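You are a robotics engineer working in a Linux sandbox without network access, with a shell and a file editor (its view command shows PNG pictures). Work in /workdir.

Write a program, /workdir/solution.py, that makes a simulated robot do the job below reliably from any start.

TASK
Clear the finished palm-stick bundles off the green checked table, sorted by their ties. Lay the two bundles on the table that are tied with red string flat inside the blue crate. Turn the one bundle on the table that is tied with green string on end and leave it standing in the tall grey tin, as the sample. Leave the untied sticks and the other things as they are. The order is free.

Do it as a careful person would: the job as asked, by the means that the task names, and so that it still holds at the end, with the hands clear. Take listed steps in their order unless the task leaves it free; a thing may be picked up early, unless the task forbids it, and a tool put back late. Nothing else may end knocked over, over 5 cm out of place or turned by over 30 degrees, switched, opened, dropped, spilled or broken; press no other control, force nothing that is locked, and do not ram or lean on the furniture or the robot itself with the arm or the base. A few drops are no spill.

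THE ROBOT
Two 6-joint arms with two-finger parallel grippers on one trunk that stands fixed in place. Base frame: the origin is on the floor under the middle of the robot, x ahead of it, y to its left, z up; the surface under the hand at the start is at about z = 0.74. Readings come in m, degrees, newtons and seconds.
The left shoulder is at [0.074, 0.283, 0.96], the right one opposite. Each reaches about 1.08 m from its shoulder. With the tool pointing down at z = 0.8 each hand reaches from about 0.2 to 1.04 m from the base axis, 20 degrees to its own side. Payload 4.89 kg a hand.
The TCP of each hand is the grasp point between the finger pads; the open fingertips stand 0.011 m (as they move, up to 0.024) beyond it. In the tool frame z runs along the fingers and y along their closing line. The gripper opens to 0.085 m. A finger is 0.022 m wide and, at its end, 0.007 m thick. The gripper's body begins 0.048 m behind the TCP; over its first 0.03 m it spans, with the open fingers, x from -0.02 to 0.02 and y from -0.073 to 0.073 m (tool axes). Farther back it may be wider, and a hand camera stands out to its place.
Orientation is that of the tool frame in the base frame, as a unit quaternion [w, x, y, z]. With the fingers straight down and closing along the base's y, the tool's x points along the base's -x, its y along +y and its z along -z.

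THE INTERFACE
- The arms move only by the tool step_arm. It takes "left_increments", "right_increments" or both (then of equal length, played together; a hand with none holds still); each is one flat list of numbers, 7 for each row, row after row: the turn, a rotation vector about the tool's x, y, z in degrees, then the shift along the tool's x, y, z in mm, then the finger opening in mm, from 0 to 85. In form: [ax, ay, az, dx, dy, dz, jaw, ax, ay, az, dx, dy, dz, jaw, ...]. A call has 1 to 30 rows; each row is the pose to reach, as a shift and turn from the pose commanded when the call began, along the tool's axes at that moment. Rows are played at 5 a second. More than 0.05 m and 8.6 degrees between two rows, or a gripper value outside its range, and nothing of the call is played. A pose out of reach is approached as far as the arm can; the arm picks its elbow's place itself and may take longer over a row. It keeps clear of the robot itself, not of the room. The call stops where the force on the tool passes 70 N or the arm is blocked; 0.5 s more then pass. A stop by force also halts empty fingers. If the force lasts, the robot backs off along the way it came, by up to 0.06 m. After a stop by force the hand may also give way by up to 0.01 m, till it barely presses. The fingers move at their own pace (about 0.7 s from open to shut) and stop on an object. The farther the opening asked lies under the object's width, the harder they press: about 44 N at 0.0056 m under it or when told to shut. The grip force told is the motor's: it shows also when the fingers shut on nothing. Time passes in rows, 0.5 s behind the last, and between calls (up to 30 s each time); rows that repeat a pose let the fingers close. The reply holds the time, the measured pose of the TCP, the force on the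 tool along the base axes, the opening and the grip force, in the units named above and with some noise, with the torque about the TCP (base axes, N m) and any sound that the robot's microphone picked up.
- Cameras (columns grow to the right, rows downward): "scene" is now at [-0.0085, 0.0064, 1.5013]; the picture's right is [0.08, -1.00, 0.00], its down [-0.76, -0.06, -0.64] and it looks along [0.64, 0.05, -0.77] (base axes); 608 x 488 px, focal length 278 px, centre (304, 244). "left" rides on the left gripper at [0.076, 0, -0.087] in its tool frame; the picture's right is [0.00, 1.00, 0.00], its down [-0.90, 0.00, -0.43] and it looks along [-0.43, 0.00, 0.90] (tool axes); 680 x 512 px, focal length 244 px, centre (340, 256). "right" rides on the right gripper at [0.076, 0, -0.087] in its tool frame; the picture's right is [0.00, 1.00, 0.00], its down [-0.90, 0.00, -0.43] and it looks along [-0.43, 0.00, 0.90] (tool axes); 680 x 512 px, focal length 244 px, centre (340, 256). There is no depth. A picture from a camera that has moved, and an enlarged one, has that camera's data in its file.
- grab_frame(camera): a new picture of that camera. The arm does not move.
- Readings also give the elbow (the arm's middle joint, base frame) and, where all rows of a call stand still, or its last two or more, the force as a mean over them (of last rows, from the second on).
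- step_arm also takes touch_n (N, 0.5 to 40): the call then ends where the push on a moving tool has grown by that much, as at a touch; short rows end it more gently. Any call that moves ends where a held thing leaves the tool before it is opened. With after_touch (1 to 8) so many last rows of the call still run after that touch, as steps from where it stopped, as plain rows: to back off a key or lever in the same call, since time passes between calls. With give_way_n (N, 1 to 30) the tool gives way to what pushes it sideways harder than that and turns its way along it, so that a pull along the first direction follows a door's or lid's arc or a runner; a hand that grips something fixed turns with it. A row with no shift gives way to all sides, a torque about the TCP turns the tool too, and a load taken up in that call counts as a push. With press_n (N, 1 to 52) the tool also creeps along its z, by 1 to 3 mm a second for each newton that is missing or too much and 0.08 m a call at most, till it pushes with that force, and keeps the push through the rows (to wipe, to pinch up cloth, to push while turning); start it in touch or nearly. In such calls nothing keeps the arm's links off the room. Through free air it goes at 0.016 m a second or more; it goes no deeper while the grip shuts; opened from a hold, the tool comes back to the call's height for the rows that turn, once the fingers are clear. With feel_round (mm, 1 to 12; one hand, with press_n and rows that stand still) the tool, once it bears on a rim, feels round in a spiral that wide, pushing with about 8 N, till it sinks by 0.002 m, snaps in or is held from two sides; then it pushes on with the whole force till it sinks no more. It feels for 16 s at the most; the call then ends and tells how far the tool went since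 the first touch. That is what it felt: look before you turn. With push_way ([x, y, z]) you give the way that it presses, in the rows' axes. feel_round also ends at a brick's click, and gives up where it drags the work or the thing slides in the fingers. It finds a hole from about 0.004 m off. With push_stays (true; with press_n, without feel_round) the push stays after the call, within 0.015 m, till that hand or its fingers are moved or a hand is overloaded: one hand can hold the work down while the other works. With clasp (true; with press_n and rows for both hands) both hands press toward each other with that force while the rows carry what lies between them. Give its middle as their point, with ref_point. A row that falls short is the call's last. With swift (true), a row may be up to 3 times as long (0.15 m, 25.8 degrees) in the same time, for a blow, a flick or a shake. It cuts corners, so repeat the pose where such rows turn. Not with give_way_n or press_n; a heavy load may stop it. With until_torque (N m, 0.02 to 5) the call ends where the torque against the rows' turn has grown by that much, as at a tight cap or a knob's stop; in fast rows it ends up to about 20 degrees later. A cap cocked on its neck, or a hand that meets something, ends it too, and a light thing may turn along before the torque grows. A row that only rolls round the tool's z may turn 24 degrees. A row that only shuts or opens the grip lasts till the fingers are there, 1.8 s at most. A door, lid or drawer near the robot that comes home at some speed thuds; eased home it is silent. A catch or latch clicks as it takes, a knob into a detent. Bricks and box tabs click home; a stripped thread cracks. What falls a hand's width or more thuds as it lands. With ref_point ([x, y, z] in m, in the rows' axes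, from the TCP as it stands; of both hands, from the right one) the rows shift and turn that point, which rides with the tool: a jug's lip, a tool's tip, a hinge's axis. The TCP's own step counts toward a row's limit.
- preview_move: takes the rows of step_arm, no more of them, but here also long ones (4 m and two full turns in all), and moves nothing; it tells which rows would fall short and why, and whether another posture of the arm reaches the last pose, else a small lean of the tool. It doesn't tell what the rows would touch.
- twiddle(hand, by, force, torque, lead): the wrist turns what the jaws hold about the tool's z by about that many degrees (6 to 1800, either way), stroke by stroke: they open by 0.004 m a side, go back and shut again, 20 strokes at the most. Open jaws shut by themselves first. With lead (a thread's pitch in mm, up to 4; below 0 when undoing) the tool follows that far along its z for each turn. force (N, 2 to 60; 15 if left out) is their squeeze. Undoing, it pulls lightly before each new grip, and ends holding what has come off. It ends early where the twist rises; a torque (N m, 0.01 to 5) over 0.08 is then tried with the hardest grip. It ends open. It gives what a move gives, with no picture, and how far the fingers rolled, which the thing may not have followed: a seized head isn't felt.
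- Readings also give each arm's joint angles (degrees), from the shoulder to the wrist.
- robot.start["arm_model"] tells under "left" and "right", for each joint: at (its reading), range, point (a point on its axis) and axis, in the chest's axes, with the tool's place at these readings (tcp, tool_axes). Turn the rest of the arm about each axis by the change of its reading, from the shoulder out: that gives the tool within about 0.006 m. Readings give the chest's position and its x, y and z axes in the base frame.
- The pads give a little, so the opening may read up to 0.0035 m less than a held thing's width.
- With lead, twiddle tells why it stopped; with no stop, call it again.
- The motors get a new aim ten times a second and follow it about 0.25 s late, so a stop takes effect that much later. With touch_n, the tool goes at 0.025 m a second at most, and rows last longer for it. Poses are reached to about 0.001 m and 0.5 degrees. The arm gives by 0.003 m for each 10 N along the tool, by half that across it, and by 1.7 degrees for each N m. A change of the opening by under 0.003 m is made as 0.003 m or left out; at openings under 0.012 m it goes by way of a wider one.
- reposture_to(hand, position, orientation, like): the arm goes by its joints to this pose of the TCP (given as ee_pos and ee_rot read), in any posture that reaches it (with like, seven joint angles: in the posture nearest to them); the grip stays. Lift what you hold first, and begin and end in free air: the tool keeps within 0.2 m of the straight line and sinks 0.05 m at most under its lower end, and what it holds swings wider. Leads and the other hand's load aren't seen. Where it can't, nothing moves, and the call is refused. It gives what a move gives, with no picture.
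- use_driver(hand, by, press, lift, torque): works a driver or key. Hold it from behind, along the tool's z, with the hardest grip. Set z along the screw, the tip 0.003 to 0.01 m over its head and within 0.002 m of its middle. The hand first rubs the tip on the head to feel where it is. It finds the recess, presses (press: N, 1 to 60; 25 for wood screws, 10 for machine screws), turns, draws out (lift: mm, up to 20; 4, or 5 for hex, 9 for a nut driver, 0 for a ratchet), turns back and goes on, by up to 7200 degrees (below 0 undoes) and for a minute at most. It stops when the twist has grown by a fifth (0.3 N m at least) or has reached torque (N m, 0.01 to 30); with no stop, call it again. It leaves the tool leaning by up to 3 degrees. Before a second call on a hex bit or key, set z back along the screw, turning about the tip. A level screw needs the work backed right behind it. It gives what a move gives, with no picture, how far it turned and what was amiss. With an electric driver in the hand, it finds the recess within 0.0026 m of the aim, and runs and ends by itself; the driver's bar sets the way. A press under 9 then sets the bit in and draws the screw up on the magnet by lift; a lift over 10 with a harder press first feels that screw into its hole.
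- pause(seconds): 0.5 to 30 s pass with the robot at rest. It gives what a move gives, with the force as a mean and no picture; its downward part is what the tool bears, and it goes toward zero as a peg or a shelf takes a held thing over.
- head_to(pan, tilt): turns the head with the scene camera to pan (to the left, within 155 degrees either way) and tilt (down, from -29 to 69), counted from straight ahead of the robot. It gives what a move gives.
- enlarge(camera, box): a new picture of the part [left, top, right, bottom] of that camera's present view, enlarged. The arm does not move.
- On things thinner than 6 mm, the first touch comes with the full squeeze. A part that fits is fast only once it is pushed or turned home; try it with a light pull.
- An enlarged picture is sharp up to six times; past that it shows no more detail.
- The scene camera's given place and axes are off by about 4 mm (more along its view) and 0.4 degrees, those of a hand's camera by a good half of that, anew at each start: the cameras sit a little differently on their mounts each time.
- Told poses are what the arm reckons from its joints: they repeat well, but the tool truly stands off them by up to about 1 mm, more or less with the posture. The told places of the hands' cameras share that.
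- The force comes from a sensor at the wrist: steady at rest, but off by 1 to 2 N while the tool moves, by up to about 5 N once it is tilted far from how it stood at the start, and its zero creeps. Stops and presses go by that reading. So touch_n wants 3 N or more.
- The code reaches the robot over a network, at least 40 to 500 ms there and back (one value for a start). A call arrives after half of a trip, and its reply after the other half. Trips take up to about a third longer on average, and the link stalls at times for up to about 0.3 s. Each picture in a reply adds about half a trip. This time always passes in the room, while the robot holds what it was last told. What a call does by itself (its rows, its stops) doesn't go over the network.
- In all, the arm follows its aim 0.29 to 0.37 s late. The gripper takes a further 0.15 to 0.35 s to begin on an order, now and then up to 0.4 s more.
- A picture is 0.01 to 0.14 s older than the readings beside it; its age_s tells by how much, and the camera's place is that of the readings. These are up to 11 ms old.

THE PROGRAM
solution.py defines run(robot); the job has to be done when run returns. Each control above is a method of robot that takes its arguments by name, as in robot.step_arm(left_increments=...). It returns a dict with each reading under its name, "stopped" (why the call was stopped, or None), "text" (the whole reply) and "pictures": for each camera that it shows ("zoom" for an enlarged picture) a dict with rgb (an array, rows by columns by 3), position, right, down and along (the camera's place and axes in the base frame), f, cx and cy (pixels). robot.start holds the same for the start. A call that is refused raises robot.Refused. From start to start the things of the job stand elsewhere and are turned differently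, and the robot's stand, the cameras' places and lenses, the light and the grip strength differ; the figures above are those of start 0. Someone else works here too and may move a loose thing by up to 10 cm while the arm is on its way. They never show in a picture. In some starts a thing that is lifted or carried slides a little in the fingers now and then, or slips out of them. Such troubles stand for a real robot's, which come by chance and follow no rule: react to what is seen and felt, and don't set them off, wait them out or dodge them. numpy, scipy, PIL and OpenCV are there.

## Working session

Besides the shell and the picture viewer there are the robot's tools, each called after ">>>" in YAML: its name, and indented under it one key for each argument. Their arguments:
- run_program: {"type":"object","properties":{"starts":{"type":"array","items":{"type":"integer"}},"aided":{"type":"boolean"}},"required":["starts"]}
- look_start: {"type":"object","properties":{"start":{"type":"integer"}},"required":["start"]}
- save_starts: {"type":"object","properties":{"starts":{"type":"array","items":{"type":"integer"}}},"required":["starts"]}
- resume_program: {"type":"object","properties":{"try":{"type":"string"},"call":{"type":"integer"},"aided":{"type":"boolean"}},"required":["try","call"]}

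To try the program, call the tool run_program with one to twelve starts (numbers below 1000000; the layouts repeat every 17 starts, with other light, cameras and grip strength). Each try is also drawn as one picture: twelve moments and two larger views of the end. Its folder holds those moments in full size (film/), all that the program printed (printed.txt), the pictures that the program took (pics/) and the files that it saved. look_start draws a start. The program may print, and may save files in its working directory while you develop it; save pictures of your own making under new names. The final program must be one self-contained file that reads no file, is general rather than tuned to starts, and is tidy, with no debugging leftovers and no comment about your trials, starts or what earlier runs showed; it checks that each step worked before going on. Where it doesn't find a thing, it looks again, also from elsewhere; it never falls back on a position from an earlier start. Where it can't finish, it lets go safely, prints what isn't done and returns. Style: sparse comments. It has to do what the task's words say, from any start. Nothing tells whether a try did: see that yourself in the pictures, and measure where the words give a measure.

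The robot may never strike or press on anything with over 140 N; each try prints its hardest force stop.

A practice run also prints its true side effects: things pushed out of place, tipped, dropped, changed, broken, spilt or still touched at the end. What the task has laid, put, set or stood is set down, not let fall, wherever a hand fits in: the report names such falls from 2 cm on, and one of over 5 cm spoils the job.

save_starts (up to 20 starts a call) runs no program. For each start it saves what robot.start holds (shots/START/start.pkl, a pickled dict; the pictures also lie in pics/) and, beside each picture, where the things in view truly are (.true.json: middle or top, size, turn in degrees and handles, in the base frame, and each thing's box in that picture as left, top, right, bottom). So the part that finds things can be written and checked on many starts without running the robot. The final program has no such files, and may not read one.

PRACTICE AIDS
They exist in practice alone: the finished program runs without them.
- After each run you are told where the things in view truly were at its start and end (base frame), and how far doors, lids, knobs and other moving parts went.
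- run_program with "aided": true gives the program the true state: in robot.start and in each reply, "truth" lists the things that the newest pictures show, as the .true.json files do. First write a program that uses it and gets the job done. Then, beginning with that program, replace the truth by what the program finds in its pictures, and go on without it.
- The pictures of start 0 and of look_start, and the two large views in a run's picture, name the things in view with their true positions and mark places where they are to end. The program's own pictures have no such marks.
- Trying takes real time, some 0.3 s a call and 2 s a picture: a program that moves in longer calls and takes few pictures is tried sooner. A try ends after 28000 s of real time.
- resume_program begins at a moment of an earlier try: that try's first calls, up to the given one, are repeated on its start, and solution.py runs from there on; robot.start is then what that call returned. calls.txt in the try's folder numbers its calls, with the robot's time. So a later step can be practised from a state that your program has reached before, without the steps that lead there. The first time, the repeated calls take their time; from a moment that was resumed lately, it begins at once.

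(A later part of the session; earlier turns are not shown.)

```bash
cd /workdir && cat dev/build.sh && wc -l dev/p*.py dev/hook_log.py && cat dev/p1_vision.py
```

```text
#!/bin/bash
# usage: build.sh [hook files...]
cd /workdir; cat dev/p1_vision.py dev/p2_motion.py dev/p3_job.py "$@" > solution.py; python3 -m pyflakes solution.py 2>/dev/null; python3 -c "import ast;ast.parse(open('solution.py').read())"
  326 dev/p1_vision.py
  151 dev/p2_motion.py
  416 dev/p3_job.py
   20 dev/plan_test.py
  111 dev/proto2.py
   51 dev/hook_log.py
 1075 total
"""Lays the red-tied stick bundles in the crate and stands the green-tied one in the tin.

The left hand does the work and most of the looking; the right hand's camera watches the tin.
A pose is [x, y, z, yaw, roll, pitch] in m and degrees. With all angles zero a bundle lies flat
with its tied end (the butt) ahead, and a hand points down with its camera towards the robot.
"""
from dataclasses import dataclass, replace
from itertools import product

import cv2
import numpy as np
from scipy.spatial.transform import Rotation

TABLE = 0.74
LENGTH, HALF_THICK = 0.483, 0.018
TIE_AT, TIE_HALF = 0.066, 0.017
TAPER = 0.125
CRATE_HALF = np.array([0.17, 0.29])
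CRATE_WALL, CRATE_FLOOR, CRATE_RIM = 0.02, TABLE + 0.012, TABLE + 0.12
TIN_RADIUS, TIN_FLOOR, TIN_RIM = 0.05, TABLE + 0.007, TABLE + 0.19
WANTED = {"red": 2, "green": 1}


def axes(pose):
    angles = np.asarray(pose, float)[..., 3:]
    turns = Rotation.from_euler("ZXY", angles.reshape(-1, 3), degrees=True).as_matrix()
    return turns.reshape(angles.shape[:-1] + (3, 3))


def unit(v):
    return v / np.maximum(np.linalg.norm(v, axis=-1, keepdims=True), 1e-9)


def wrap(angle, low=-180.0):
    return (angle - low) % 360 + low


def raised(pose, height):
    return pose + np.array([0, 0, height, 0, 0, 0])


def along(pose, s):
    """Points on a bundle's axis at distances s from its butt."""
    offsets = LENGTH / 2 - np.atleast_1d(s)
    return pose[..., None, :3] + offsets[:, None] * axes(pose)[..., None, :, 0]


def half_width(s):
    return np.maximum(0.0258 + TAPER / 2 * (s - LENGTH / 2), 0.015)


def in_frame(points, crate):
    """Plan coordinates of points, across and along the crate."""
    c, s = np.cos(np.radians(crate[2])), np.sin(np.radians(crate[2]))
    return (points[..., :2] - crate[:2]) @ np.array([[c, -s], [s, c]])


def grid(*ranges):
    return np.stack(np.meshgrid(*ranges, indexing="ij"), -1).reshape(-1, len(ranges))


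def ramp(x, zero, one):
    return np.clip((x - zero) / (one - zero), 0, 1)


def climb(score, start, spread, rounds=12, count=120):
    """Cross-entropy search for the maximum of a vectorised score."""
    rng = np.random.default_rng(0)
    best, cover = np.array(start, float), np.diag(np.square(spread))
    for _ in range(rounds):
        trials = rng.multivariate_normal(best, cover, count, check_valid="ignore")
        trials[0] = best
        elite = trials[np.argsort(-score(trials))[:count // 8]]
        cover = 0.3 * cover + 0.7 * (elite - best).T @ (elite - best) / len(elite)
        best = elite.mean(0)
    return best


# ---------------------------------------------------------------- seeing

class View:
    """A picture with its colours classed relative to those of the tablecloth."""

    def __init__(self, picture, on_hand=True, cloth=None):
        self.position = np.asarray(picture["position"], float)
        self.frame = np.array([picture["right"], picture["down"], picture["along"]], float)
        self.f, self.cx, self.cy = picture["f"], picture["cx"], picture["cy"]
        log = np.log(cv2.GaussianBlur(picture["rgb"].astype(np.float32), (0, 0), 0.8) + 4)
        self.light = log[..., 1]
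        warm, cool = log[..., 0] - self.light, log[..., 2] - self.light
        self.open = np.ones_like(self.light)
        if on_hand:
            v, u = np.indices(self.light.shape)
            u, v = (u - self.cx) / self.f, (v - self.cy) / self.f
            self.open[(v > 0.1) & ((abs(u) > 0.33) | (v > 0.68))] = 0
        self.cloth = self.cloth_colour(warm, cool) if cloth is None else cloth
        warm, cool = warm - self.cloth[0], cool - self.cloth[1]
        lit = ramp(self.light, 2.6, 3.2)
        self.wood = ramp(warm, 0.12, 0.22) * ramp(cool, 0.02, -0.08) * lit
        self.stick = self.wood * ramp(warm + cool, 0.55, 0.35)
        self.blue = ramp(cool, 0.12, 0.28) * ramp(cool - warm, 0.1, 0.25)
        self.tie = {"red": ramp(warm + cool, 0.22, 0.42) * ramp(warm, 0.3, 0.45) * lit,
                    "green": ramp(warm + cool, -0.15, -0.35) * ramp(warm, 0.25, 0.12) * lit}

    def cloth_colour(self, warm, cool):
        table = grid(np.arange(0.3, 1.05, 0.01), np.arange(-0.5, 0.45, 0.01), [TABLE])
        (a, b), seen = self.sample(table, warm, cool)
        colours, mode = np.column_stack([a, b])[seen > 0.9], np.array([-0.13, -0.06])
        for width in (0.12, 0.1, 0.07, 0.05, 0.04, 0.04):
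            weight = np.exp(-0.5 * np.sum((colours - mode) ** 2, 1) / width ** 2)
            mode = (weight @ colours + mode) / (weight.sum() + 1)
        return mode

    def project(self, points):
        local = (points - self.position) @ self.frame.T
        depth = np.where(local[..., 2] > 0.01, local[..., 2], np.nan)
        return self.cx + self.f * local[..., 0] / depth, self.cy + self.f * local[..., 1] / depth

    def sample(self, points, *maps):
        """The maps' values where the points appear, and whether they are in open view."""
        shape = points.shape[:-1]
        pixels = np.nan_to_num(np.stack(self.project(points.reshape(-1, 3)), -1) - 0.5, nan=-9.0)
        count = len(pixels)
        pixels = np.pad(np.clip(pixels, -9, 9999), ((0, -count % 512), (0, 0)))
        pixels = pixels.astype(np.float32).reshape(-1, 512, 2)
        values = [cv2.remap(m.astype(np.float32, copy=False), pixels, None, cv2.INTER_LINEAR)
                  .ravel()[:count].reshape(shape) for m in (*maps, self.open)]
        return values[:-1], values[-1]


class Mean:
    """Mean of samples from several views; what is hardly in view counts for little."""

    def __init__(self, prior):
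        self.total, self.count = 0.0, prior

    def add(self, values, seen):
        within = tuple(range(1, values.ndim))
        self.total = self.total + (values * seen).sum(within)
        self.count = self.count + seen.sum(within)

    @property
    def value(self):
        return self.total / self.count


def bundle_evidence(views, poses, colour, coarse=False):
    """How well each pose explains a tapering bundle's outline, and its tie."""
    s = np.linspace(0.11, 0.40, 5 if coarse else 14)
    gaps = np.array([0.009] if coarse else [0.0015, 0.004, 0.008])
    tie_s = np.array([0.009] if coarse else [0.003, 0.008, 0.014])
    tie_s = TIE_AT + np.concatenate([TIE_HALF - tie_s, tie_s - TIE_HALF, TIE_HALF + tie_s, -TIE_HALF - tie_s])
    frame, spine, knot = axes(poses), along(poses, s), along(poses, tie_s)
    butt, side, up = (frame[:, None, :, k] for k in range(3))
    inner, outer = Mean(0.3 * len(s) * len(gaps)), Mean(0.3 * len(s) * len(gaps))
    tied, bare = Mean(0.1 * len(tie_s)), Mean(0.1 * len(tie_s))
    for view in views:
        across = unit(np.cross(butt, view.position - poses[:, None, :3]))
        edge = np.hypot(half_width(s) * (across * side).sum(-1), HALF_THICK * (across * up).sum(-1))
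        for mean, sign in ((inner, -1), (outer, 1)):
            offsets = edge[..., None] + sign * gaps
            offsets = np.concatenate([offsets, -offsets], -1)
            (stick,), seen = view.sample(spine[:, :, None] + offsets[..., None] * across[:, :, None], view.stick)
            mean.add(stick, seen)
        facing = np.cross(across, butt)
        round_tie = np.stack([0.016 * (np.cos(a) * facing + np.sin(a) * across) for a in (-0.6, 0, 0.6)], 2)
        (tie,), seen = view.sample(knot[:, :, None] + round_tie, view.tie[colour])
        half = len(tie_s) // 2
        tied.add(tie[:, :half], seen[:, :half])
        bare.add(tie[:, half:], seen[:, half:])
    return inner.value - outer.value, tied.value - bare.value


def bundle_score(views, poses, colour, coarse=False):
    outline, tie = bundle_evidence(views, poses, colour, coarse)
    sunk = np.maximum(TABLE + HALF_THICK - 0.008 - along(poses, [0.03, 0.45])[..., 2].min(-1), 0)
    return outline + 0.5 * tie - 10 * sunk


@dataclass(eq=False)
class Bundle:
    colour: str
    pose: np.ndarray
    score: float = 0.0


def bundle_guesses(view, colour):
    """Poses that fit one view, taking the bundle to lie flat on the table."""
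    spots = grid(np.arange(0.1, 1.3, 0.01), np.arange(-0.7, 0.65, 0.01), [TABLE + 0.03])
    (tie,), seen = view.sample(spots, view.tie[colour])
    spots = spots[tie * seen > 0.6]
    yaws = np.arange(-180, 180, 3.0)
    heading = np.column_stack([np.cos(np.radians(yaws)), np.sin(np.radians(yaws)), 0 * yaws])
    (stick,), seen = view.sample(spots[:, None, None] - heading[:, None] * np.arange(0.04, 0.3, 0.05)[:, None], view.stick)
    spot, yaw = np.nonzero((stick * seen).mean(-1) > 0.45)
    poses = np.zeros((len(spot), 6))
    poses[:, :3] = spots[spot] - heading[yaw] * (LENGTH / 2 - TIE_AT)
    poses[:, 2], poses[:, 3] = TABLE + HALF_THICK, yaws[yaw]
    if not len(poses):
        return []
    outline, tie = bundle_evidence([view], poses, colour, coarse=True)
    guesses = []
    for k in np.argsort(-outline - 0.5 * tie)[:400]:
        if outline[k] > 0.3 and tie[k] > 0.15 and not any(same_place(poses[k], g) for g in guesses):
            guesses.append(poses[k])
    return guesses[:4]


def same_place(a, b, within=0.035):
    return np.linalg.norm(along(a, TIE_AT) - along(b, TIE_AT)) < within and abs(wrap(a[3] - b[3])) < 15


def fit_in_space(views, seen_from, guess, colour):
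    """Refines a flat guess, letting either end come nearer to the camera that it is from."""
    ends = along(guess, [TIE_AT, 0.36])
    rays = (seen_from - ends) / (seen_from - ends)[:, 2:]
    lifts = grid(np.arange(0, 0.19, 0.015), np.arange(0, 0.19, 0.015))
    tie, fan = ends[0] + lifts[:, :1] * rays[0], ends[1] + lifts[:, 1:] * rays[1]
    butt = unit(tie - fan)
    poses = np.column_stack([tie - butt * (LENGTH / 2 - TIE_AT), np.degrees(np.arctan2(butt[:, 1], butt[:, 0])),
                             0 * butt[:, 0], -np.degrees(np.arcsin(butt[:, 2]))])

    def score(trials):
        return bundle_score(views, trials, colour)

    start = poses[np.argmax(score(poses) - 0.2 * lifts.sum(1))]
    pose = climb(score, start, [0.008, 0.008, 0.008, 2, 0, 2])
    return Bundle(colour, pose, score(pose[None])[0])


def fit_in_plan(views, bundle, spread=0.005):
    pose = climb(lambda p: bundle_score(views, p, bundle.colour), bundle.pose, [spread, spread, 0, 1.5, 0, 0], 8)
    return replace(bundle, pose=pose)


def find_bundles(views, crate):
    found = []
    for colour, wanted in WANTED.items():
        fits = []
        for view in views:
            for guess in bundle_guesses(view, colour):
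                if not any(fit.score > 0.9 and same_place(guess, fit.pose) for fit in fits):
                    fits.append(fit_in_space(views, view.position, guess, colour))
        kept = []
        for fit in sorted(fits, key=lambda b: -b.score):
            outline, tie = bundle_evidence(views, fit.pose[None], colour)
            if outline[0] > 0.35 and tie[0] > 0.25 and not any(same_place(fit.pose, k.pose) for k in kept):
                kept.append(fit)
        found += [settled(views, bundle, crate) for bundle in kept[:wanted]]
    return found


def settled(views, bundle, crate):
    """Puts a bundle that was measured close to the table or the crate's floor exactly on it."""
    inside = crate is not None and (abs(in_frame(bundle.pose, crate)) < CRATE_HALF).all()
    level = (CRATE_FLOOR if inside else TABLE) + HALF_THICK
    if along(bundle.pose, [TIE_AT, 0.36])[:, 2].max() > level + 0.016:
        return bundle
    flat = np.array([*bundle.pose[:2], level, bundle.pose[3], 0, 0])
    return fit_in_plan(views, replace(bundle, pose=flat))


def crate_score(views, crates, gaps):
    """Blue inside the rim's outline less blue outside it, on the sides where the rim is the outline."""
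    frame = axes(np.column_stack([0 * crates, crates[:, 2], 0 * crates[:, :2]]))
    centre = np.column_stack([crates[:, :2], np.full(len(crates), CRATE_RIM)])
    total = 0.0
    for k, sign in product((0, 1), (-1, 1)):
        out, run = sign * frame[:, :, k], frame[:, :, 1 - k]
        middle = centre + out * CRATE_HALF[k]
        line = middle[:, None] + run[:, None] * np.linspace(-0.88, 0.88, 7 * len(gaps))[:, None] * CRATE_HALF[1 - k]
        steps = out[:, None, None] * np.array(gaps)[:, None]
        contrast = Mean(2.0 * len(gaps))
        for view in views:
            (inner,), seen = view.sample(line[:, :, None] - steps, view.blue)
            (outer,), seen_too = view.sample(line[:, :, None] + steps, view.blue)
            outline = ((view.position - middle) * out).sum(-1) < 0.03
            contrast.add(inner - outer, seen * seen_too * outline[:, None, None])
        total = total + contrast.value / 4
    return total


def find_crate(views, near=None, least=0.45):
    """The crate as [x, y, yaw], with its long sides along its y, or None."""
    if near is None:
        crates = grid(np.arange(0.25, 0.95, 0.03), np.arange(-0.4, 0.4, 0.03), np.arange(-90, 90, 7.5))
    else:
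        crates = near + grid(np.arange(-0.12, 0.13, 0.015), np.arange(-0.12, 0.13, 0.015), np.arange(-30, 31, 5))
    crate = crates[np.argmax(crate_score(views, crates, [0.022]))]
    crate = climb(lambda c: crate_score(views, c, [0.003, 0.008, 0.016]), crate, [0.015, 0.015, 3])
    crate = climb(lambda c: crate_score(views, c, [0.0015, 0.004]), crate, [0.003, 0.003, 0.5], 6)
    return crate if crate_score(views, crate[None], [0.005, 0.008])[0] > least else None


def tin_score(views, centres, gap):
    """How much darker it is just inside a tin's rim than just outside, all the way round."""
    angles = np.radians(np.arange(0, 360, 12))
    ring = np.column_stack([np.cos(angles), np.sin(angles), 0 * angles])
    mouth = np.column_stack([centres, np.full(len(centres), TIN_RIM)])[:, None]
    contrast = Mean(3.0)
    for view in views:
        (inner, blue), seen = view.sample(mouth + ring * (TIN_RADIUS - 0.002 - gap), view.light, view.blue)
        (outer,), seen_too = view.sample(mouth + ring * (TIN_RADIUS - 0.002 + gap), view.light)
        contrast.add(np.clip((outer - inner) / 0.6, -0.5, 1), seen * seen_too)
    return contrast.value


def find_tin(views, near=None, least=0.5):
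    if near is None:
        centres = grid(np.arange(0.3, 1.2, 0.006), np.arange(-0.3, 0.62, 0.006))
    else:
        centres = near + grid(np.arange(-0.14, 0.141, 0.004), np.arange(-0.14, 0.141, 0.004))
    centre = centres[np.argmax(tin_score(views, centres, 0.007))]
    centre = climb(lambda c: tin_score(views, c, 0.002) + tin_score(views, c, 0.005), centre, [0.004, 0.004], 6)
    return centre if tin_score(views, centre[None], 0.006)[0] > least else None


def find_wall(views):
    """The y at which wooden furniture begins to the left of the table."""
    xs, ys = np.arange(0.3, 0.85, 0.01), np.arange(0.3, 0.9, 0.005)
    edges = []
    for view in views:
        (wood,), seen = view.sample(grid(xs, ys, [TABLE]).reshape(len(xs), len(ys), 3), view.wood)
        runs = np.lib.stride_tricks.sliding_window_view(wood * seen > 0.9, 20, axis=1).all(-1)
        edges += [ys[row.argmax()] for row in runs if row.any()]
    return np.percentile(edges, 75) + 0.02 if len(edges) > 10 else np.inf
```

```bash
cd /workdir && cat dev/p2_motion.py
```

```text
# ---------------------------------------------------------------- moving

DOWN = np.diag([-1.0, 1.0, -1.0])
PINCH_HEIGHT = 0.009


class Setback(Exception):
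    """A step did not work out, and the scene needs a fresh look."""


def as_pose(position, frame):
    yaw, roll, pitch = Rotation.from_matrix(frame).as_euler("ZXY", degrees=True)
    return np.array([*position, wrap(yaw, -200), roll, pitch])


def between(keys, step=0.045, turn=7.0):
    """Poses through the key poses, starting and stopping gently at each."""
    path = []
    for a, b in zip(keys, keys[1:]):
        count = int(np.pi / 2 * max(np.linalg.norm((b - a)[:3]) / step, np.linalg.norm((b - a)[3:]) / turn)) + 1
        share = (1 - np.cos(np.pi * np.arange(1, count + 1) / count)) / 2
        path.extend(a + share[:, None] * (b - a))


class Hand:
    def __init__(self, robot, side):
        self.robot, self.side, self.reading, self.jaw = robot, side, robot.start, 85.0

    @property
    def pose(self):
        w, x, y, z = self.reading[self.side + "_ee_rot"]
        return as_pose(self.reading[self.side + "_ee_pos"], Rotation.from_quat([x, y, z, w]).as_matrix() @ DOWN)

    @property
    def opening(self):
        return self.reading[self.side + "_opening"]

    def play(self, poses, **options):
        start = self.pose
        tool = axes(start) @ DOWN
        turns = Rotation.from_matrix(tool.T @ axes(poses) @ DOWN).as_rotvec(degrees=True)
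        rows = np.column_stack([turns, (poses[:, :3] - start[:3]) @ tool * 1000, np.full(len(poses), self.jaw)])
        self.reading = self.robot.step_arm(**{self.side + "_increments": rows.ravel().tolist()}, **options)
        return self.reading["stopped"]

    def follow(self, keys, step=0.045, **options):
        """Goes through the key poses; returns why it was stopped, or None."""
        path = between([self.pose, *keys], step)
        for part in np.array_split(path, -(-len(path) // 28)):
            stopped = self.play(np.vstack([part, part[-1]]), **options)
            if stopped:
                return stopped
        return None

    def go(self, *keys, step=0.045):
        stopped = self.follow(keys, step)
        if stopped:
            raise Setback(f"the {self.side} hand was stopped: {stopped}")
        if np.linalg.norm(self.pose[:3] - keys[-1][:3]) > 0.015:
            raise Setback(f"the {self.side} hand fell short of its aim")

    def feel(self, pose, force, step=0.01):
        """Moves until it touches something; returns whether it did."""
        return bool(self.follow([pose], step, touch_n=force))

    def set_jaw(self, opening):
        self.jaw = float(np.clip(opening * 1000, 0, 85))
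        self.play(np.tile(self.pose, (5, 1)))

    def wait(self, seconds):
        self.reading = self.robot.pause(seconds=seconds)


class Arm:
    """The left arm's geometry: which hand poses it reaches, and the room that it takes up there."""

    def __init__(self, model, chest):
        point, tcp = np.array(model["point"]) + chest, np.array(model["tcp"]) + chest
        hinge = np.array(model["axis"][1])
        self.base = point[0]
        self.upper, self.fore = (np.linalg.norm(np.cross(point[j] - point[i], hinge)) for i, j in ((1, 3), (3, 4)))
        self.side, self.across = (point[0] - point[5]) @ hinge, (point[4] - point[5]) @ hinge
        self.link = abs((tcp - point[5]) @ model["axis"][5])
        self.tool = (tcp - point[5]) @ model["tool_axes"][2]

    def spheres(self, poses, jaw):
        """Centres and radii of spheres that cover the arm, the last two at the fingertips; None if out of reach."""
        frame, vertical = axes(poses) @ DOWN, np.array([0, 0, 1.0])
        pointing = frame[..., 2]
        wrist = poses[:, :3] - self.tool * pointing
        offset = (wrist - self.base)[:, :2]
        bearing = np.arctan2(offset[:, 1], offset[:, 0]) + np.arcsin(
            np.minimum(self.side / np.linalg.norm(offset, axis=1), 1))
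        ahead = np.column_stack([np.cos(bearing), np.sin(bearing), 0 * bearing])
        hinge = np.cross(vertical, ahead)
        link = np.cross(pointing, hinge)
        bend = np.linalg.norm(link, axis=1)
        link = unit(link)
        knuckle = wrist - self.link * link
        forearm_end = knuckle + self.across * hinge
        out, up = ((forearm_end - self.base) * ahead).sum(1), forearm_end[:, 2] - self.base[2]
        reach = np.hypot(out, up)
        twist = np.degrees(np.arccos(np.clip(-(link * frame[..., 0]).sum(1), -1, 1)))
        if reach.max() > self.upper + self.fore - 0.008 or out.min() < 0.12 or bend.min() < 0.3 or twist.max() > 171:
            return None
        rise = np.arctan2(up, out) + np.arccos((self.upper ** 2 + reach ** 2 - self.fore ** 2) / (2 * self.upper * reach))
        elbow = self.base + self.upper * (np.cos(rise)[:, None] * ahead + np.sin(rise)[:, None] * vertical)
        parts = [(elbow + share * (forearm_end - elbow), radius)
                 for share, radius in ((0, 0.065), (0.3, 0.055), (0.55, 0.055), (0.8, 0.055), (1, 0.07))]
        parts += [((forearm_end + knuckle) / 2, 0.05), (knuckle - 0.02 * link, 0.055),
                  (wrist - 0.02 * pointing, 0.055), (wrist + 0.06 * pointing, 0.05)]
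        finger = jaw / 2 + 0.004
        on_hand = [(0, 0, -0.11, 0.045), (0.076, 0, -0.087, 0.025), (0, 0.05, -0.065, 0.025), (0, -0.05, -0.065, 0.025),
                   (0, finger + 0.005, -0.03, 0.014), (0, -finger - 0.005, -0.03, 0.014),
                   (0, finger, 0.004, 0.008), (0, -finger, 0.004, 0.008)]
        parts += [(poses[:, :3] + frame @ np.array(sphere[:3]), sphere[3]) for sphere in on_hand]
        return np.stack([centre for centre, _ in parts], 1), np.array([radius for _, radius in parts])


@dataclass(eq=False)
class Grip:
    """How a bundle sits in the hand: the distance from its butt, and its axes in the hand's."""
    at: float
    turn: np.ndarray
    opening: float

    def hand(self, bundle):
        frame = axes(bundle)
        return as_pose(bundle[:3] + frame @ [LENGTH / 2 - self.at, 0, PINCH_HEIGHT], frame @ self.turn.T)

    def bundle(self, hand):
        frame = axes(hand) @ self.turn
        return as_pose(hand[:3] - frame @ [LENGTH / 2 - self.at, 0, PINCH_HEIGHT], frame)

    def spine(self, hands, s):
        local = np.column_stack([self.at - s, 0 * s, np.full(len(s), -PINCH_HEIGHT)]) @ self.turn.T
        return hands[:, None, :3] + local @ axes(hands).transpose(0, 2, 1)


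def outside(flat, above):
    """Distance from an upright prism, given the distances from its outline and above its top."""
    return np.hypot(np.maximum(flat, 0), np.maximum(above, 0)) + np.minimum(np.maximum(flat, above), 0)


def upright(place, butt_height, yaw, lean=0.0):
    pose = np.array([*place, butt_height, yaw, lean, 90.0])
    pose[:3] -= axes(pose)[:, 0] * LENGTH / 2
    return pose
```

```bash
cd /workdir && cat dev/p3_job.py; cat dev/hook_log.py
```

```text
# ---------------------------------------------------------------- the job

SURVEY = np.array([[0.45, -0.03, 1.28, 0, 0, 0], [0.62, -0.03, 1.30, 0, 0, 0],
                   [0.72, 0.02, 1.22, 0, 0, -16], [0.70, 0.20, 1.25, 0, 0, -20]])
SECOND_SURVEY = np.array([[0.50, 0.22, 1.30, 0, 0, 0], [0.78, 0.12, 1.12, 0, 0, -20],
                          [0.60, -0.12, 1.25, -30, 0, -10], [0.38, 0.05, 1.25, 0, 0, 12]])
WATCH = np.array([0.78, -0.28, 1.27, -90, 0, 58])
TURNING_PLACE = (0.74, 0.17)
CARRY_HEIGHT = CRATE_RIM + 0.06
OVER_TIN = TIN_RIM + 0.06
SLOT, LEAN, HOVER = 0.055, -7.0, 0.07
LEAST_GAP, AMPLE_GAP = 0.004, 0.02
SPINE = np.linspace(0.02, 0.445, 12)


class Job:
    def __init__(self, robot):
        self.robot = robot
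        self.left, self.right = Hand(robot, "left"), Hand(robot, "right")
        self.arm = Arm(robot.start["arm_model"]["left"], np.array(robot.start["chest position"]))
        self.cloth = {}
        self.crate = self.tin = self.grip = self.held = None
        self.wall = np.inf
        self.bundles, self.free_places, self.slots_used = [], [], []
        self.tin_bias = np.zeros(2)
        self.standing = self.width_was_off = False

    # ---- looking

    def look(self, camera, box=None):
        if box is None:
            picture = self.robot.grab_frame(camera=camera)["pictures"][camera]
        else:
            picture = self.robot.enlarge(camera=camera, box=box)["pictures"]["zoom"]
        return View(picture, camera != "scene", self.cloth.get(camera))

    def look_over_table(self, poses):
        views = []
        for pose in poses:
            if self.clearance([pose, pose], 0.085) > LEAST_GAP:
                self.left.go(pose)
                views.append(self.look("left", [80, 0, 600, 392]))
        return views

    def survey(self):
        views = []
        for poses in (SURVEY, SECOND_SURVEY):
            views += self.look_over_table(poses)
            self.cloth.setdefault("left", np.median([view.cloth for view in views], 0))
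            self.wall = min(self.wall, find_wall(views))
            self.crate = find_crate(views)
            if self.standing:
                self.standing = self.tin_is_filled(views)
            if not self.standing:
                self.tin = find_tin(views)
            self.bundles = find_bundles(views, self.crate)
            self.standing = self.standing and not self.of_colour("green")
            if self.crate is not None and self.tin is not None and len(self.bundles) + self.standing == sum(WANTED.values()):
                break
        if not self.free_places:
            self.free_places = [b.pose for b in self.bundles if not self.over_crate(b)]

    def of_colour(self, colour):
        return [b for b in self.bundles if b.colour == colour]

    def over_crate(self, bundle):
        return self.crate is not None and (abs(in_frame(along(bundle.pose, SPINE), self.crate)) < CRATE_HALF).all(1).any()

    def flat_in_crate(self, bundle):
        ends = along(bundle.pose, [0.02, LENGTH - 0.02])
        return (self.crate is not None and (abs(in_frame(ends, self.crate)) < CRATE_HALF - CRATE_WALL).all()
                and ends[:, 2].max() < CRATE_FLOOR + HALF_THICK + 0.015)

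    def was_laid(self, bundle):
        return self.flat_in_crate(bundle) and any(
            abs(in_frame(bundle.pose, self.crate)[0] * np.sign(np.cos(np.radians(self.crate[2] - yaw))) - slot) < 0.03
            for slot, yaw in self.slots_used)

    def tin_is_filled(self, views):
        """Whether the tin stands where it stood, with sticks coming out of its mouth."""
        tin = find_tin(views, self.tin, least=0.3)
        if tin is None:
            return False
        mouth = grid(np.arange(-0.04, 0.041, 0.004), np.arange(-0.04, 0.041, 0.004), [0.0])
        mouth = mouth[np.linalg.norm(mouth, axis=1) < 0.04] + [*tin, TIN_RIM]
        sticks = Mean(20.0)
        for view in views:
            (stick,), seen = view.sample(mouth[None], view.stick)
            sticks.add(stick, seen)
        return sticks.value[0] > 0.1

    def watch_tin(self):
        """An enlarged view of the tin and the air above it from the right hand."""
        u, v = self.watcher.project(np.array([*self.tin, TIN_RIM + 0.04]))
        left, top = int(np.clip(u - 110, 0, 460)), int(np.clip(v - 83, 0, 346))
        return self.look("right", [left, top, left + 220, top + 166])

    def tin_has_moved(self, view):
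        tin = find_tin([view], self.tin - self.tin_bias, least=0.35)
        if tin is None:
            raise Setback("the tin is not in sight")
        moved = np.linalg.norm(tin + self.tin_bias - self.tin) > 0.012
        if moved:
            self.tin = tin + self.tin_bias
        return moved

    def crate_has_moved(self, views):
        crate = find_crate(views, self.crate, least=0.3)
        if crate is None:
            raise Setback("the crate is not in sight")
        moved = np.linalg.norm((crate - self.crate)[:2]) > 0.015 or abs(crate[2] - self.crate[2]) > 3
        if moved:
            self.crate = crate
        return moved

    def regard_grip(self, views):
        """Updates the grip: the taper tells how far the bundle slid, the pictures how it turned."""
        self.check_held()
        at = self.grip.at + (self.left.opening - self.grip.opening) / TAPER
        grip, hand = Grip(at, self.grip.turn, self.left.opening), self.left.pose
        turns = grid(np.arange(-7, 7.1, 1.0), [0.0], np.arange(-24, 24.1, 1.0))
        grips = [replace(grip, turn=grip.turn @ turn) for turn in axes(np.hstack([0 * turns, turns]))]
        outline, tie = bundle_evidence(views, np.array([g.bundle(hand) for g in grips]), self.held.colour)
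        best = np.argmax(0.3 * outline + tie - 0.004 * np.linalg.norm(turns, axis=1))
        self.grip = grips[best] if tie[best] > 0.25 else grip

    # ---- planning

    def room(self, points, with_tin=True):
        """Distance of points from the furniture, the crate's walls and the tin."""
        gaps = self.wall - points[..., 1]
        if self.crate is not None:
            beyond = abs(in_frame(points, self.crate)) - CRATE_HALF + CRATE_WALL / 2
            from_wall = abs(outside(beyond[..., 0], beyond[..., 1])) - CRATE_WALL / 2
            gaps = np.minimum(gaps, outside(from_wall, points[..., 2] - CRATE_RIM))
        if self.tin is not None and with_tin:
            radius, top = (0.11, TIN_FLOOR + LENGTH) if self.standing else (TIN_RADIUS, TIN_RIM)
            from_tin = np.linalg.norm(points[..., :2] - self.tin, axis=-1) - radius
            gaps = np.minimum(gaps, outside(from_tin, points[..., 2] - top))
        return gaps

    def clearance(self, keys, jaw, grip=None, neighbours=()):
        """The least gap between the arm, with what it holds, and the things around it."""
        path = between(keys)
        arm = self.arm.spheres(path, jaw)
        if arm is None:
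            return -1.0
        centres, radii = arm
        gaps = [self.room(centres) - radii, (centres[..., 2] - radii - TABLE)[:, :-4]]
        for other in neighbours:
            apart = np.linalg.norm(centres[:, -8:, None] - along(other.pose, SPINE), axis=-1)
            gaps.append(apart - radii[-8:, None] - half_width(SPINE))
        if grip is not None:
            spine = grip.spine(path, SPINE)
            on_end = spine[:, -1, 2] - spine[:, 0, 2] > 0.4
            gaps += [self.room(spine[chosen], with_tin) - half_width(SPINE)
                     for chosen, with_tin in ((on_end, False), (~on_end, True)) if chosen.any()]
        return min(gap.min() for gap in gaps)

    def laying_routes(self, start, places):
        for place in places:
            above = np.array([*place[:2], CARRY_HEIGHT, *place[3:]])
            yield [above, place]
            yield [np.array([*TURNING_PLACE, CARRY_HEIGHT + 0.05, *start[3:]]),
                   np.array([*TURNING_PLACE, CARRY_HEIGHT + 0.05, *place[3:]]), above, place]

    def crate_routes(self, start, slots):
        across = np.array([np.cos(np.radians(self.crate[2])), np.sin(np.radians(self.crate[2]))])
        return self.laying_routes(start, [
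            np.array([*(self.crate[:2] + slot * across), CRATE_FLOOR + HALF_THICK, self.crate[2] + turn, 0, 0])
            for slot in slots for turn in (-90, 90)])

    def table_routes(self, start, bundle):
        taken = [along(b.pose, SPINE) for b in self.bundles if b is not bundle]
        return self.laying_routes(start, [
            place for place in sorted(self.free_places, key=lambda p: abs(p[1] - TURNING_PLACE[1]))
            if all(np.linalg.norm(along(place, SPINE)[:, None] - other, axis=-1).min() > 0.09 for other in taken)])

    def tin_routes(self, start):
        for yaw in (-128, -118, -138, -108, -148):
            turning = [np.array([*TURNING_PLACE, CARRY_HEIGHT + 0.04, -50, 0, 10]), upright(TURNING_PLACE, OVER_TIN, yaw)]
            seating = [upright(self.tin, OVER_TIN, yaw), upright(self.tin, TIN_FLOOR, yaw, LEAN)]
            yield seating if start[5] > 60 else turning + seating

    def best_route(self, grip, start, routes):
        """The first route of bundle poses with ample room, else the roomiest; and its least gap."""
        best = (-1.0, None)
        for route in routes(start):
            gap = self.clearance([grip.hand(pose) for pose in [start, *route]], grip.opening + 0.02, grip)
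            best = max(best, (gap, route), key=lambda pair: pair[0])
            if gap >= AMPLE_GAP:
                break
        return best

    def lifted(self, pose):
        height = max(CARRY_HEIGHT + LENGTH / 2 * abs(np.sin(np.radians(pose[5]))), pose[2] + 0.04)
        return raised(pose, height - pose[2])

    def plan_pick(self, bundle, routes, for_tin=False):
        """A grip and a finger opening from which one of the routes can be run, or None."""
        tilts, flips, place = ((22, 15, 8), (0,), 0.255) if for_tin else ((15, 8, 22, 0, -8, -16, -25), (0, 180), 0.247)
        options = [(0.001 * k + 0.1 * abs(shift) + 0.00002 * flip + 0.3 * (0.085 - jaw), tilt, flip, place + shift, jaw)
                   for (k, tilt), flip, shift, jaw in product(
                       enumerate(tilts), flips, (0, 0.015, -0.015, 0.035) + (() if for_tin else (-0.04, 0.06)), (0.085, 0.068))]
        neighbours = [b for b in self.bundles if b is not bundle]
        best, best_value, start = None, -1.0, self.lifted(bundle.pose)
        for cost, tilt, flip, at, jaw in sorted(options):
            if best_value >= AMPLE_GAP - cost:
                break
            grip = Grip(at, axes([0, 0, 0, 0, 0, tilt]) @ axes([0, 0, 0, flip, 0, 0]), 2 * half_width(at))
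            gap = self.clearance([grip.hand(start), grip.hand(bundle.pose)], jaw, neighbours=neighbours)
            if gap > LEAST_GAP and gap - cost > best_value:
                gap = min(gap, AMPLE_GAP, self.best_route(grip, start, routes)[0])
                if gap > LEAST_GAP and gap - cost > best_value:
                    best, best_value = (grip, jaw), gap - cost
        return best

    def route(self, routes):
        gap, route = self.best_route(self.grip, self.grip.bundle(self.left.pose), routes)
        if gap < 0:
            raise Setback("there is no clear way to carry the bundle")
        return route

    # ---- handling

    def check_held(self):
        if self.left.opening < 0.02:
            raise Setback("the bundle slipped out of the fingers")

    def carry(self, poses, step=0.045):
        self.left.go(*[self.grip.hand(pose) for pose in poses], step=step)
        self.check_held()

    def lower(self, pose, force, step=0.01):
        """Lowers the bundle until it touches; returns how far above the pose it ended."""
        aim = self.grip.hand(pose)
        self.left.feel(aim, force, step)
        self.check_held()
        return self.left.pose[2] - aim[2]

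    def pick(self, bundle, grip, jaw):
        self.left.jaw = jaw * 1000
        self.left.go(grip.hand(self.lifted(bundle.pose)), grip.hand(raised(bundle.pose, HOVER)))
        view = self.look("left")
        seen = fit_in_plan([view], bundle)
        frame = axes(bundle.pose)
        aside = (seen.pose - bundle.pose)[:3] @ frame[:, 1]
        if bundle_evidence([view], seen.pose[None], bundle.colour)[0][0] < 0.35 or abs(aside) > 0.015:
            raise Setback("the bundle is no longer where it was seen")
        pose = np.array([*(bundle.pose[:3] + aside * frame[:, 1]), *seen.pose[3:]])
        self.left.go(grip.hand(raised(pose, HOVER - 0.015)))
        self.left.feel(grip.hand(pose), 5)
        if self.left.pose[2] - grip.hand(pose)[2] > 0.008:
            raise Setback("the fingers met something on the way down")
        self.left.set_jaw(0)
        tolerance, self.width_was_off = 0.02 if self.width_was_off else 0.003, False
        if abs(self.left.opening - grip.opening) > tolerance:
            self.width_was_off = True
            raise Setback("the fingers did not close on the bundle's middle")
        self.grip, self.held = replace(grip, opening=self.left.opening), bundle
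        self.carry([self.lifted(pose)], step=0.03)

    def let_go(self, opening):
        self.left.set_jaw(opening)
        self.grip = self.held = None

    def set_down(self, place):
        """Lowers the bundle to the place and lets go; lifts it again if it touches too early."""
        if self.lower(raised(place, 0.02), 6) > 0.01 or self.lower(raised(place, -0.012), 4, 0.004) > 0.027:
            self.carry([self.lifted(place)])
            return False
        self.let_go(self.left.opening + 0.022)
        self.left.go(raised(self.left.pose, self.lifted(place)[2] - place[2]))
        return True

    def lay_on_table(self):
        bundle = self.held
        route = self.route(lambda start: self.table_routes(start, bundle))
        self.carry(route[:-1])
        if not self.set_down(route[-1]):
            raise Setback("the place on the table is not free")

    def lay_in_crate(self, slots):
        for _ in range(4):
            route = self.route(lambda start: self.crate_routes(start, slots))
            self.carry(route[:-1])
            close = self.look("left")
            self.regard_grip([close])
            if self.crate_has_moved([close, self.look("scene")]):
                continue
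            self.carry(route[-2:-1])
            if self.set_down(route[-1]):
                self.slots_used.append((in_frame(route[-1], self.crate)[0], self.crate[2]))
                return
        raise Setback("the bundle would not go into the crate")

    def seat_in_tin(self):
        """One try at lowering the upright bundle to the tin's floor; returns its yaw if it got there."""
        route = self.route(self.tin_routes)
        self.carry(route[:-1])
        yaw, view = route[-1][3], self.watch_tin()
        self.regard_grip([self.look("left"), view])
        if self.tin_has_moved(view):
            return None
        above = upright(self.tin, OVER_TIN, yaw)
        self.carry([above])
        if self.lower(upright(self.tin, TIN_RIM - 0.04, yaw), 4) < 0.01 and not self.tin_has_moved(self.watch_tin()):
            self.lower(upright(self.tin, TIN_FLOOR + 0.03, yaw), 6)
            if self.lower(upright(self.tin, TIN_FLOOR - 0.025, yaw), 4, 0.004) < 0.06:
                return yaw
        self.carry([above])
        return None

    def stand_in_tin(self):
        yaw = None
        for _ in range(5):
            yaw = self.seat_in_tin()
            if yaw is not None:
                break
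        else:
            raise Setback("the bundle would not go into the tin")
        butt = along(self.grip.bundle(self.left.pose), 0.0)[0]
        self.carry([upright(butt[:2], butt[2] + 0.003, yaw, LEAN)], step=0.01)
        self.let_go(0.085)
        self.standing = True
        self.withdraw()

    def withdraw(self):
        """Takes the open hand out of the way: back along the fingers if it lies level, then up."""
        pose = self.left.pose
        if pose[5] > 45:
            back = pose + np.r_[axes(pose)[:, 2] * 0.13, 0, 0, 0]
            self.left.go(back, step=0.025)
            self.left.go(np.array([*(back[:2] + TURNING_PLACE) / 2 - [0.05, 0.03], 1.2, pose[3], 0, pose[5]]),
                         np.array([0.55, 0.08, 1.25, -50, 0, 10]))
        elif pose[2] < CARRY_HEIGHT:
            self.left.go(raised(pose, CARRY_HEIGHT - pose[2]))
        self.left.jaw = 85.0

    def recover(self):
        """Gets the hand empty and clear after a setback."""
        self.left.wait(1.0)
        if self.grip is not None and self.left.opening > 0.02:
            pose = self.grip.bundle(self.left.pose)
            if pose[5] > 60:
                self.carry([raised(pose, max(OVER_TIN + LENGTH / 2 - pose[2], 0)), upright(TURNING_PLACE, OVER_TIN, pose[3]),
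                            np.array([*TURNING_PLACE, CARRY_HEIGHT + 0.04, -50, 0, 10])])
            elif pose[2] < CARRY_HEIGHT:
                self.carry([self.lifted(pose)])
            self.lay_on_table()
        elif self.left.jaw == 0:
            self.let_go(0.075)
        self.withdraw()

    # ---- the order of work

    def free_slots(self, bundle):
        others = [in_frame(along(b.pose, SPINE), self.crate) for b in self.bundles if b is not bundle and self.over_crate(b)]
        return [slot for slot in np.array([-1, 1, -1.35, 1.35]) * SLOT * np.sign(np.cos(np.radians(self.crate[2])))
                if all(abs(other[:, 0] - slot).min() > 0.08 for other in others)]

    def move_next(self):
        """Moves one bundle on towards its place; returns False if there is none that can be moved."""
        reds = [b for b in self.of_colour("red") if self.crate is not None and not self.was_laid(b)]
        for bundle in sorted(reds, key=lambda b: (not self.over_crate(b), -round(b.pose[2], 2), b.pose[1])):
            slots = self.free_slots(bundle)
            plan = self.plan_pick(bundle, lambda start: self.crate_routes(start, slots))
            if plan:
                self.pick(bundle, *plan)
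                self.lay_in_crate(slots)
                return True
        for bundle in self.of_colour("green") if self.tin is not None else []:
            plan = self.plan_pick(bundle, self.tin_routes, for_tin=True)
            if plan:
                tin = find_tin([self.watch_tin()], self.tin, least=0.35)
                if tin is not None and np.linalg.norm(self.tin - tin) < 0.025:
                    self.tin_bias = self.tin - tin
                self.pick(bundle, *plan)
                self.stand_in_tin()
                return True
            plan = self.plan_pick(bundle, lambda start: self.table_routes(start, bundle))
            if plan:
                self.pick(bundle, *plan)
                self.lay_on_table()
                return True
        return False

    def undone(self):
        missing = WANTED["red"] - sum(self.flat_in_crate(b) for b in self.of_colour("red"))
        return ([f"{missing} red-tied bundle(s) not flat in the crate"] if missing else []) + (
            [] if self.standing else ["the green-tied bundle not standing in the tin"])

    def work(self):
        self.robot.head_to(pan=0, tilt=55)
        self.right.go(WATCH)
        self.watcher = self.look("right")
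        self.cloth["right"] = self.watcher.cloth
        for _ in range(12):
            try:
                self.survey()
                if not self.move_next():
                    return
                self.left.jaw = 85.0
            except Setback as setback:
                print("Setback:", setback)
                self.recover()
        self.survey()


def run(robot):
    job = Job(robot)
    job.work()
    undone = job.undone()
    print("Not done: " + "; ".join(undone) if undone else "Done: red ties in the crate, green tie in the tin.")


# ======== development logging ========
import time as _time
np.set_printoptions(precision=3, suppress=True, linewidth=200)
def _log(*a):
    with open('log.txt','a') as f: print(*a,file=f)
_T={}
_CUR={}
class _Spy:
    def __init__(s,r): s._r=r; s.start=r.start; s.Refused=r.Refused; s.t=0; s.n=0; s.pics=0
    def __getattr__(s,n):
        f=getattr(s._r,n)
        def g(**k):
            r=f(**k); s.t=r.get('t',s.t); s.n+=1
            if r.get('pictures'): _T['now']=r.get('truth') or []; s.pics+=1
            if r.get('stopped') and 'as was asked' not in r['stopped']: _log('   STOP',s.t,r['stopped'][:150])
            return r
        return g
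def _truth(sub):
    return [(t.get('centre',t.get('top')),t.get('yaw'),t.get('tilt')) for t in _T.get('now',[]) if t['name']==sub]
def _wrap(name,after):
    f=getattr(Job,name)
    def g(self,*a,**k):
        _CUR['job']=self; t0=_time.process_time()
        r=f(self,*a,**k); _log(f'[{self.robot.t:.0f}s c{self.robot.n} p{self.robot.pics} cpu{_time.process_time()-t0:.1f}]',name,after(self,a,r)); return r
    setattr(Job,name,g)
def _ang(g): return as_pose([0,0,0],g.turn)[3:].round(1)
_wrap('survey',lambda s,a,r: f'crate {s.crate} tin {s.tin} wall {s.wall:.3f} standing {s.standing} '+' '.join(f'{b.colour}{b.pose[[0,1,2]]}{b.pose[[3,5]].round(1)}{b.score:.2f}' for b in s.bundles))
_wrap('plan_pick',lambda s,a,r: r and f'{a[0].colour} at {r[0].at:.3f} turn {_ang(r[0])} jaw {r[1]}')
_wrap('pick',lambda s,a,r: f'opening {s.left.opening} expected {a[1].opening:.4f}')
_wrap('regard_grip',lambda s,a,r: f'at {s.grip.at:.3f} turn {_ang(s.grip)} est {s.grip.bundle(s.left.pose)} true {[t for t in _truth("red-tied stick bundle" if s.held.colour=="red" else "tied stick bundle") if t[0][2]>0.8]}')
_wrap('crate_has_moved',lambda s,a,r: f'{r} {s.crate} seen {_CUR.get("find_crate")}')
_wrap('tin_has_moved',lambda s,a,r: f'{r} {s.tin} bias {s.tin_bias} seen {_CUR.get("find_tin")}')
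_wrap('lower',lambda s,a,r: f'{r:.4f} z {s.left.pose[2]:.4f} op {s.left.opening}')
_wrap('tin_is_filled',lambda s,a,r: f'{r} {_CUR.get("find_tin")}')
_wrap('recover',lambda s,a,r: '')
def _keep(name,score):
    f=globals()[name]
    def g(views,*a,**k):
        r=f(views,*a,**k); _CUR[name]=(r,None if r is None else round(float(score(views,r)),2)); return r
    globals()[name]=g
_keep('find_tin',lambda v,r: tin_score(v,r[None],0.006)[0])
_keep('find_crate',lambda v,r: crate_score(v,r[None],[0.005,0.008])[0])
_init=Setback.__init__
def _si(s,*a): _log('   SETBACK',*a); _init(s,*a)
Setback.__init__=_si
_run=run
def run(robot):
    _run(_Spy(robot))
    _log('UNDONE',_CUR['job'].undone())
```

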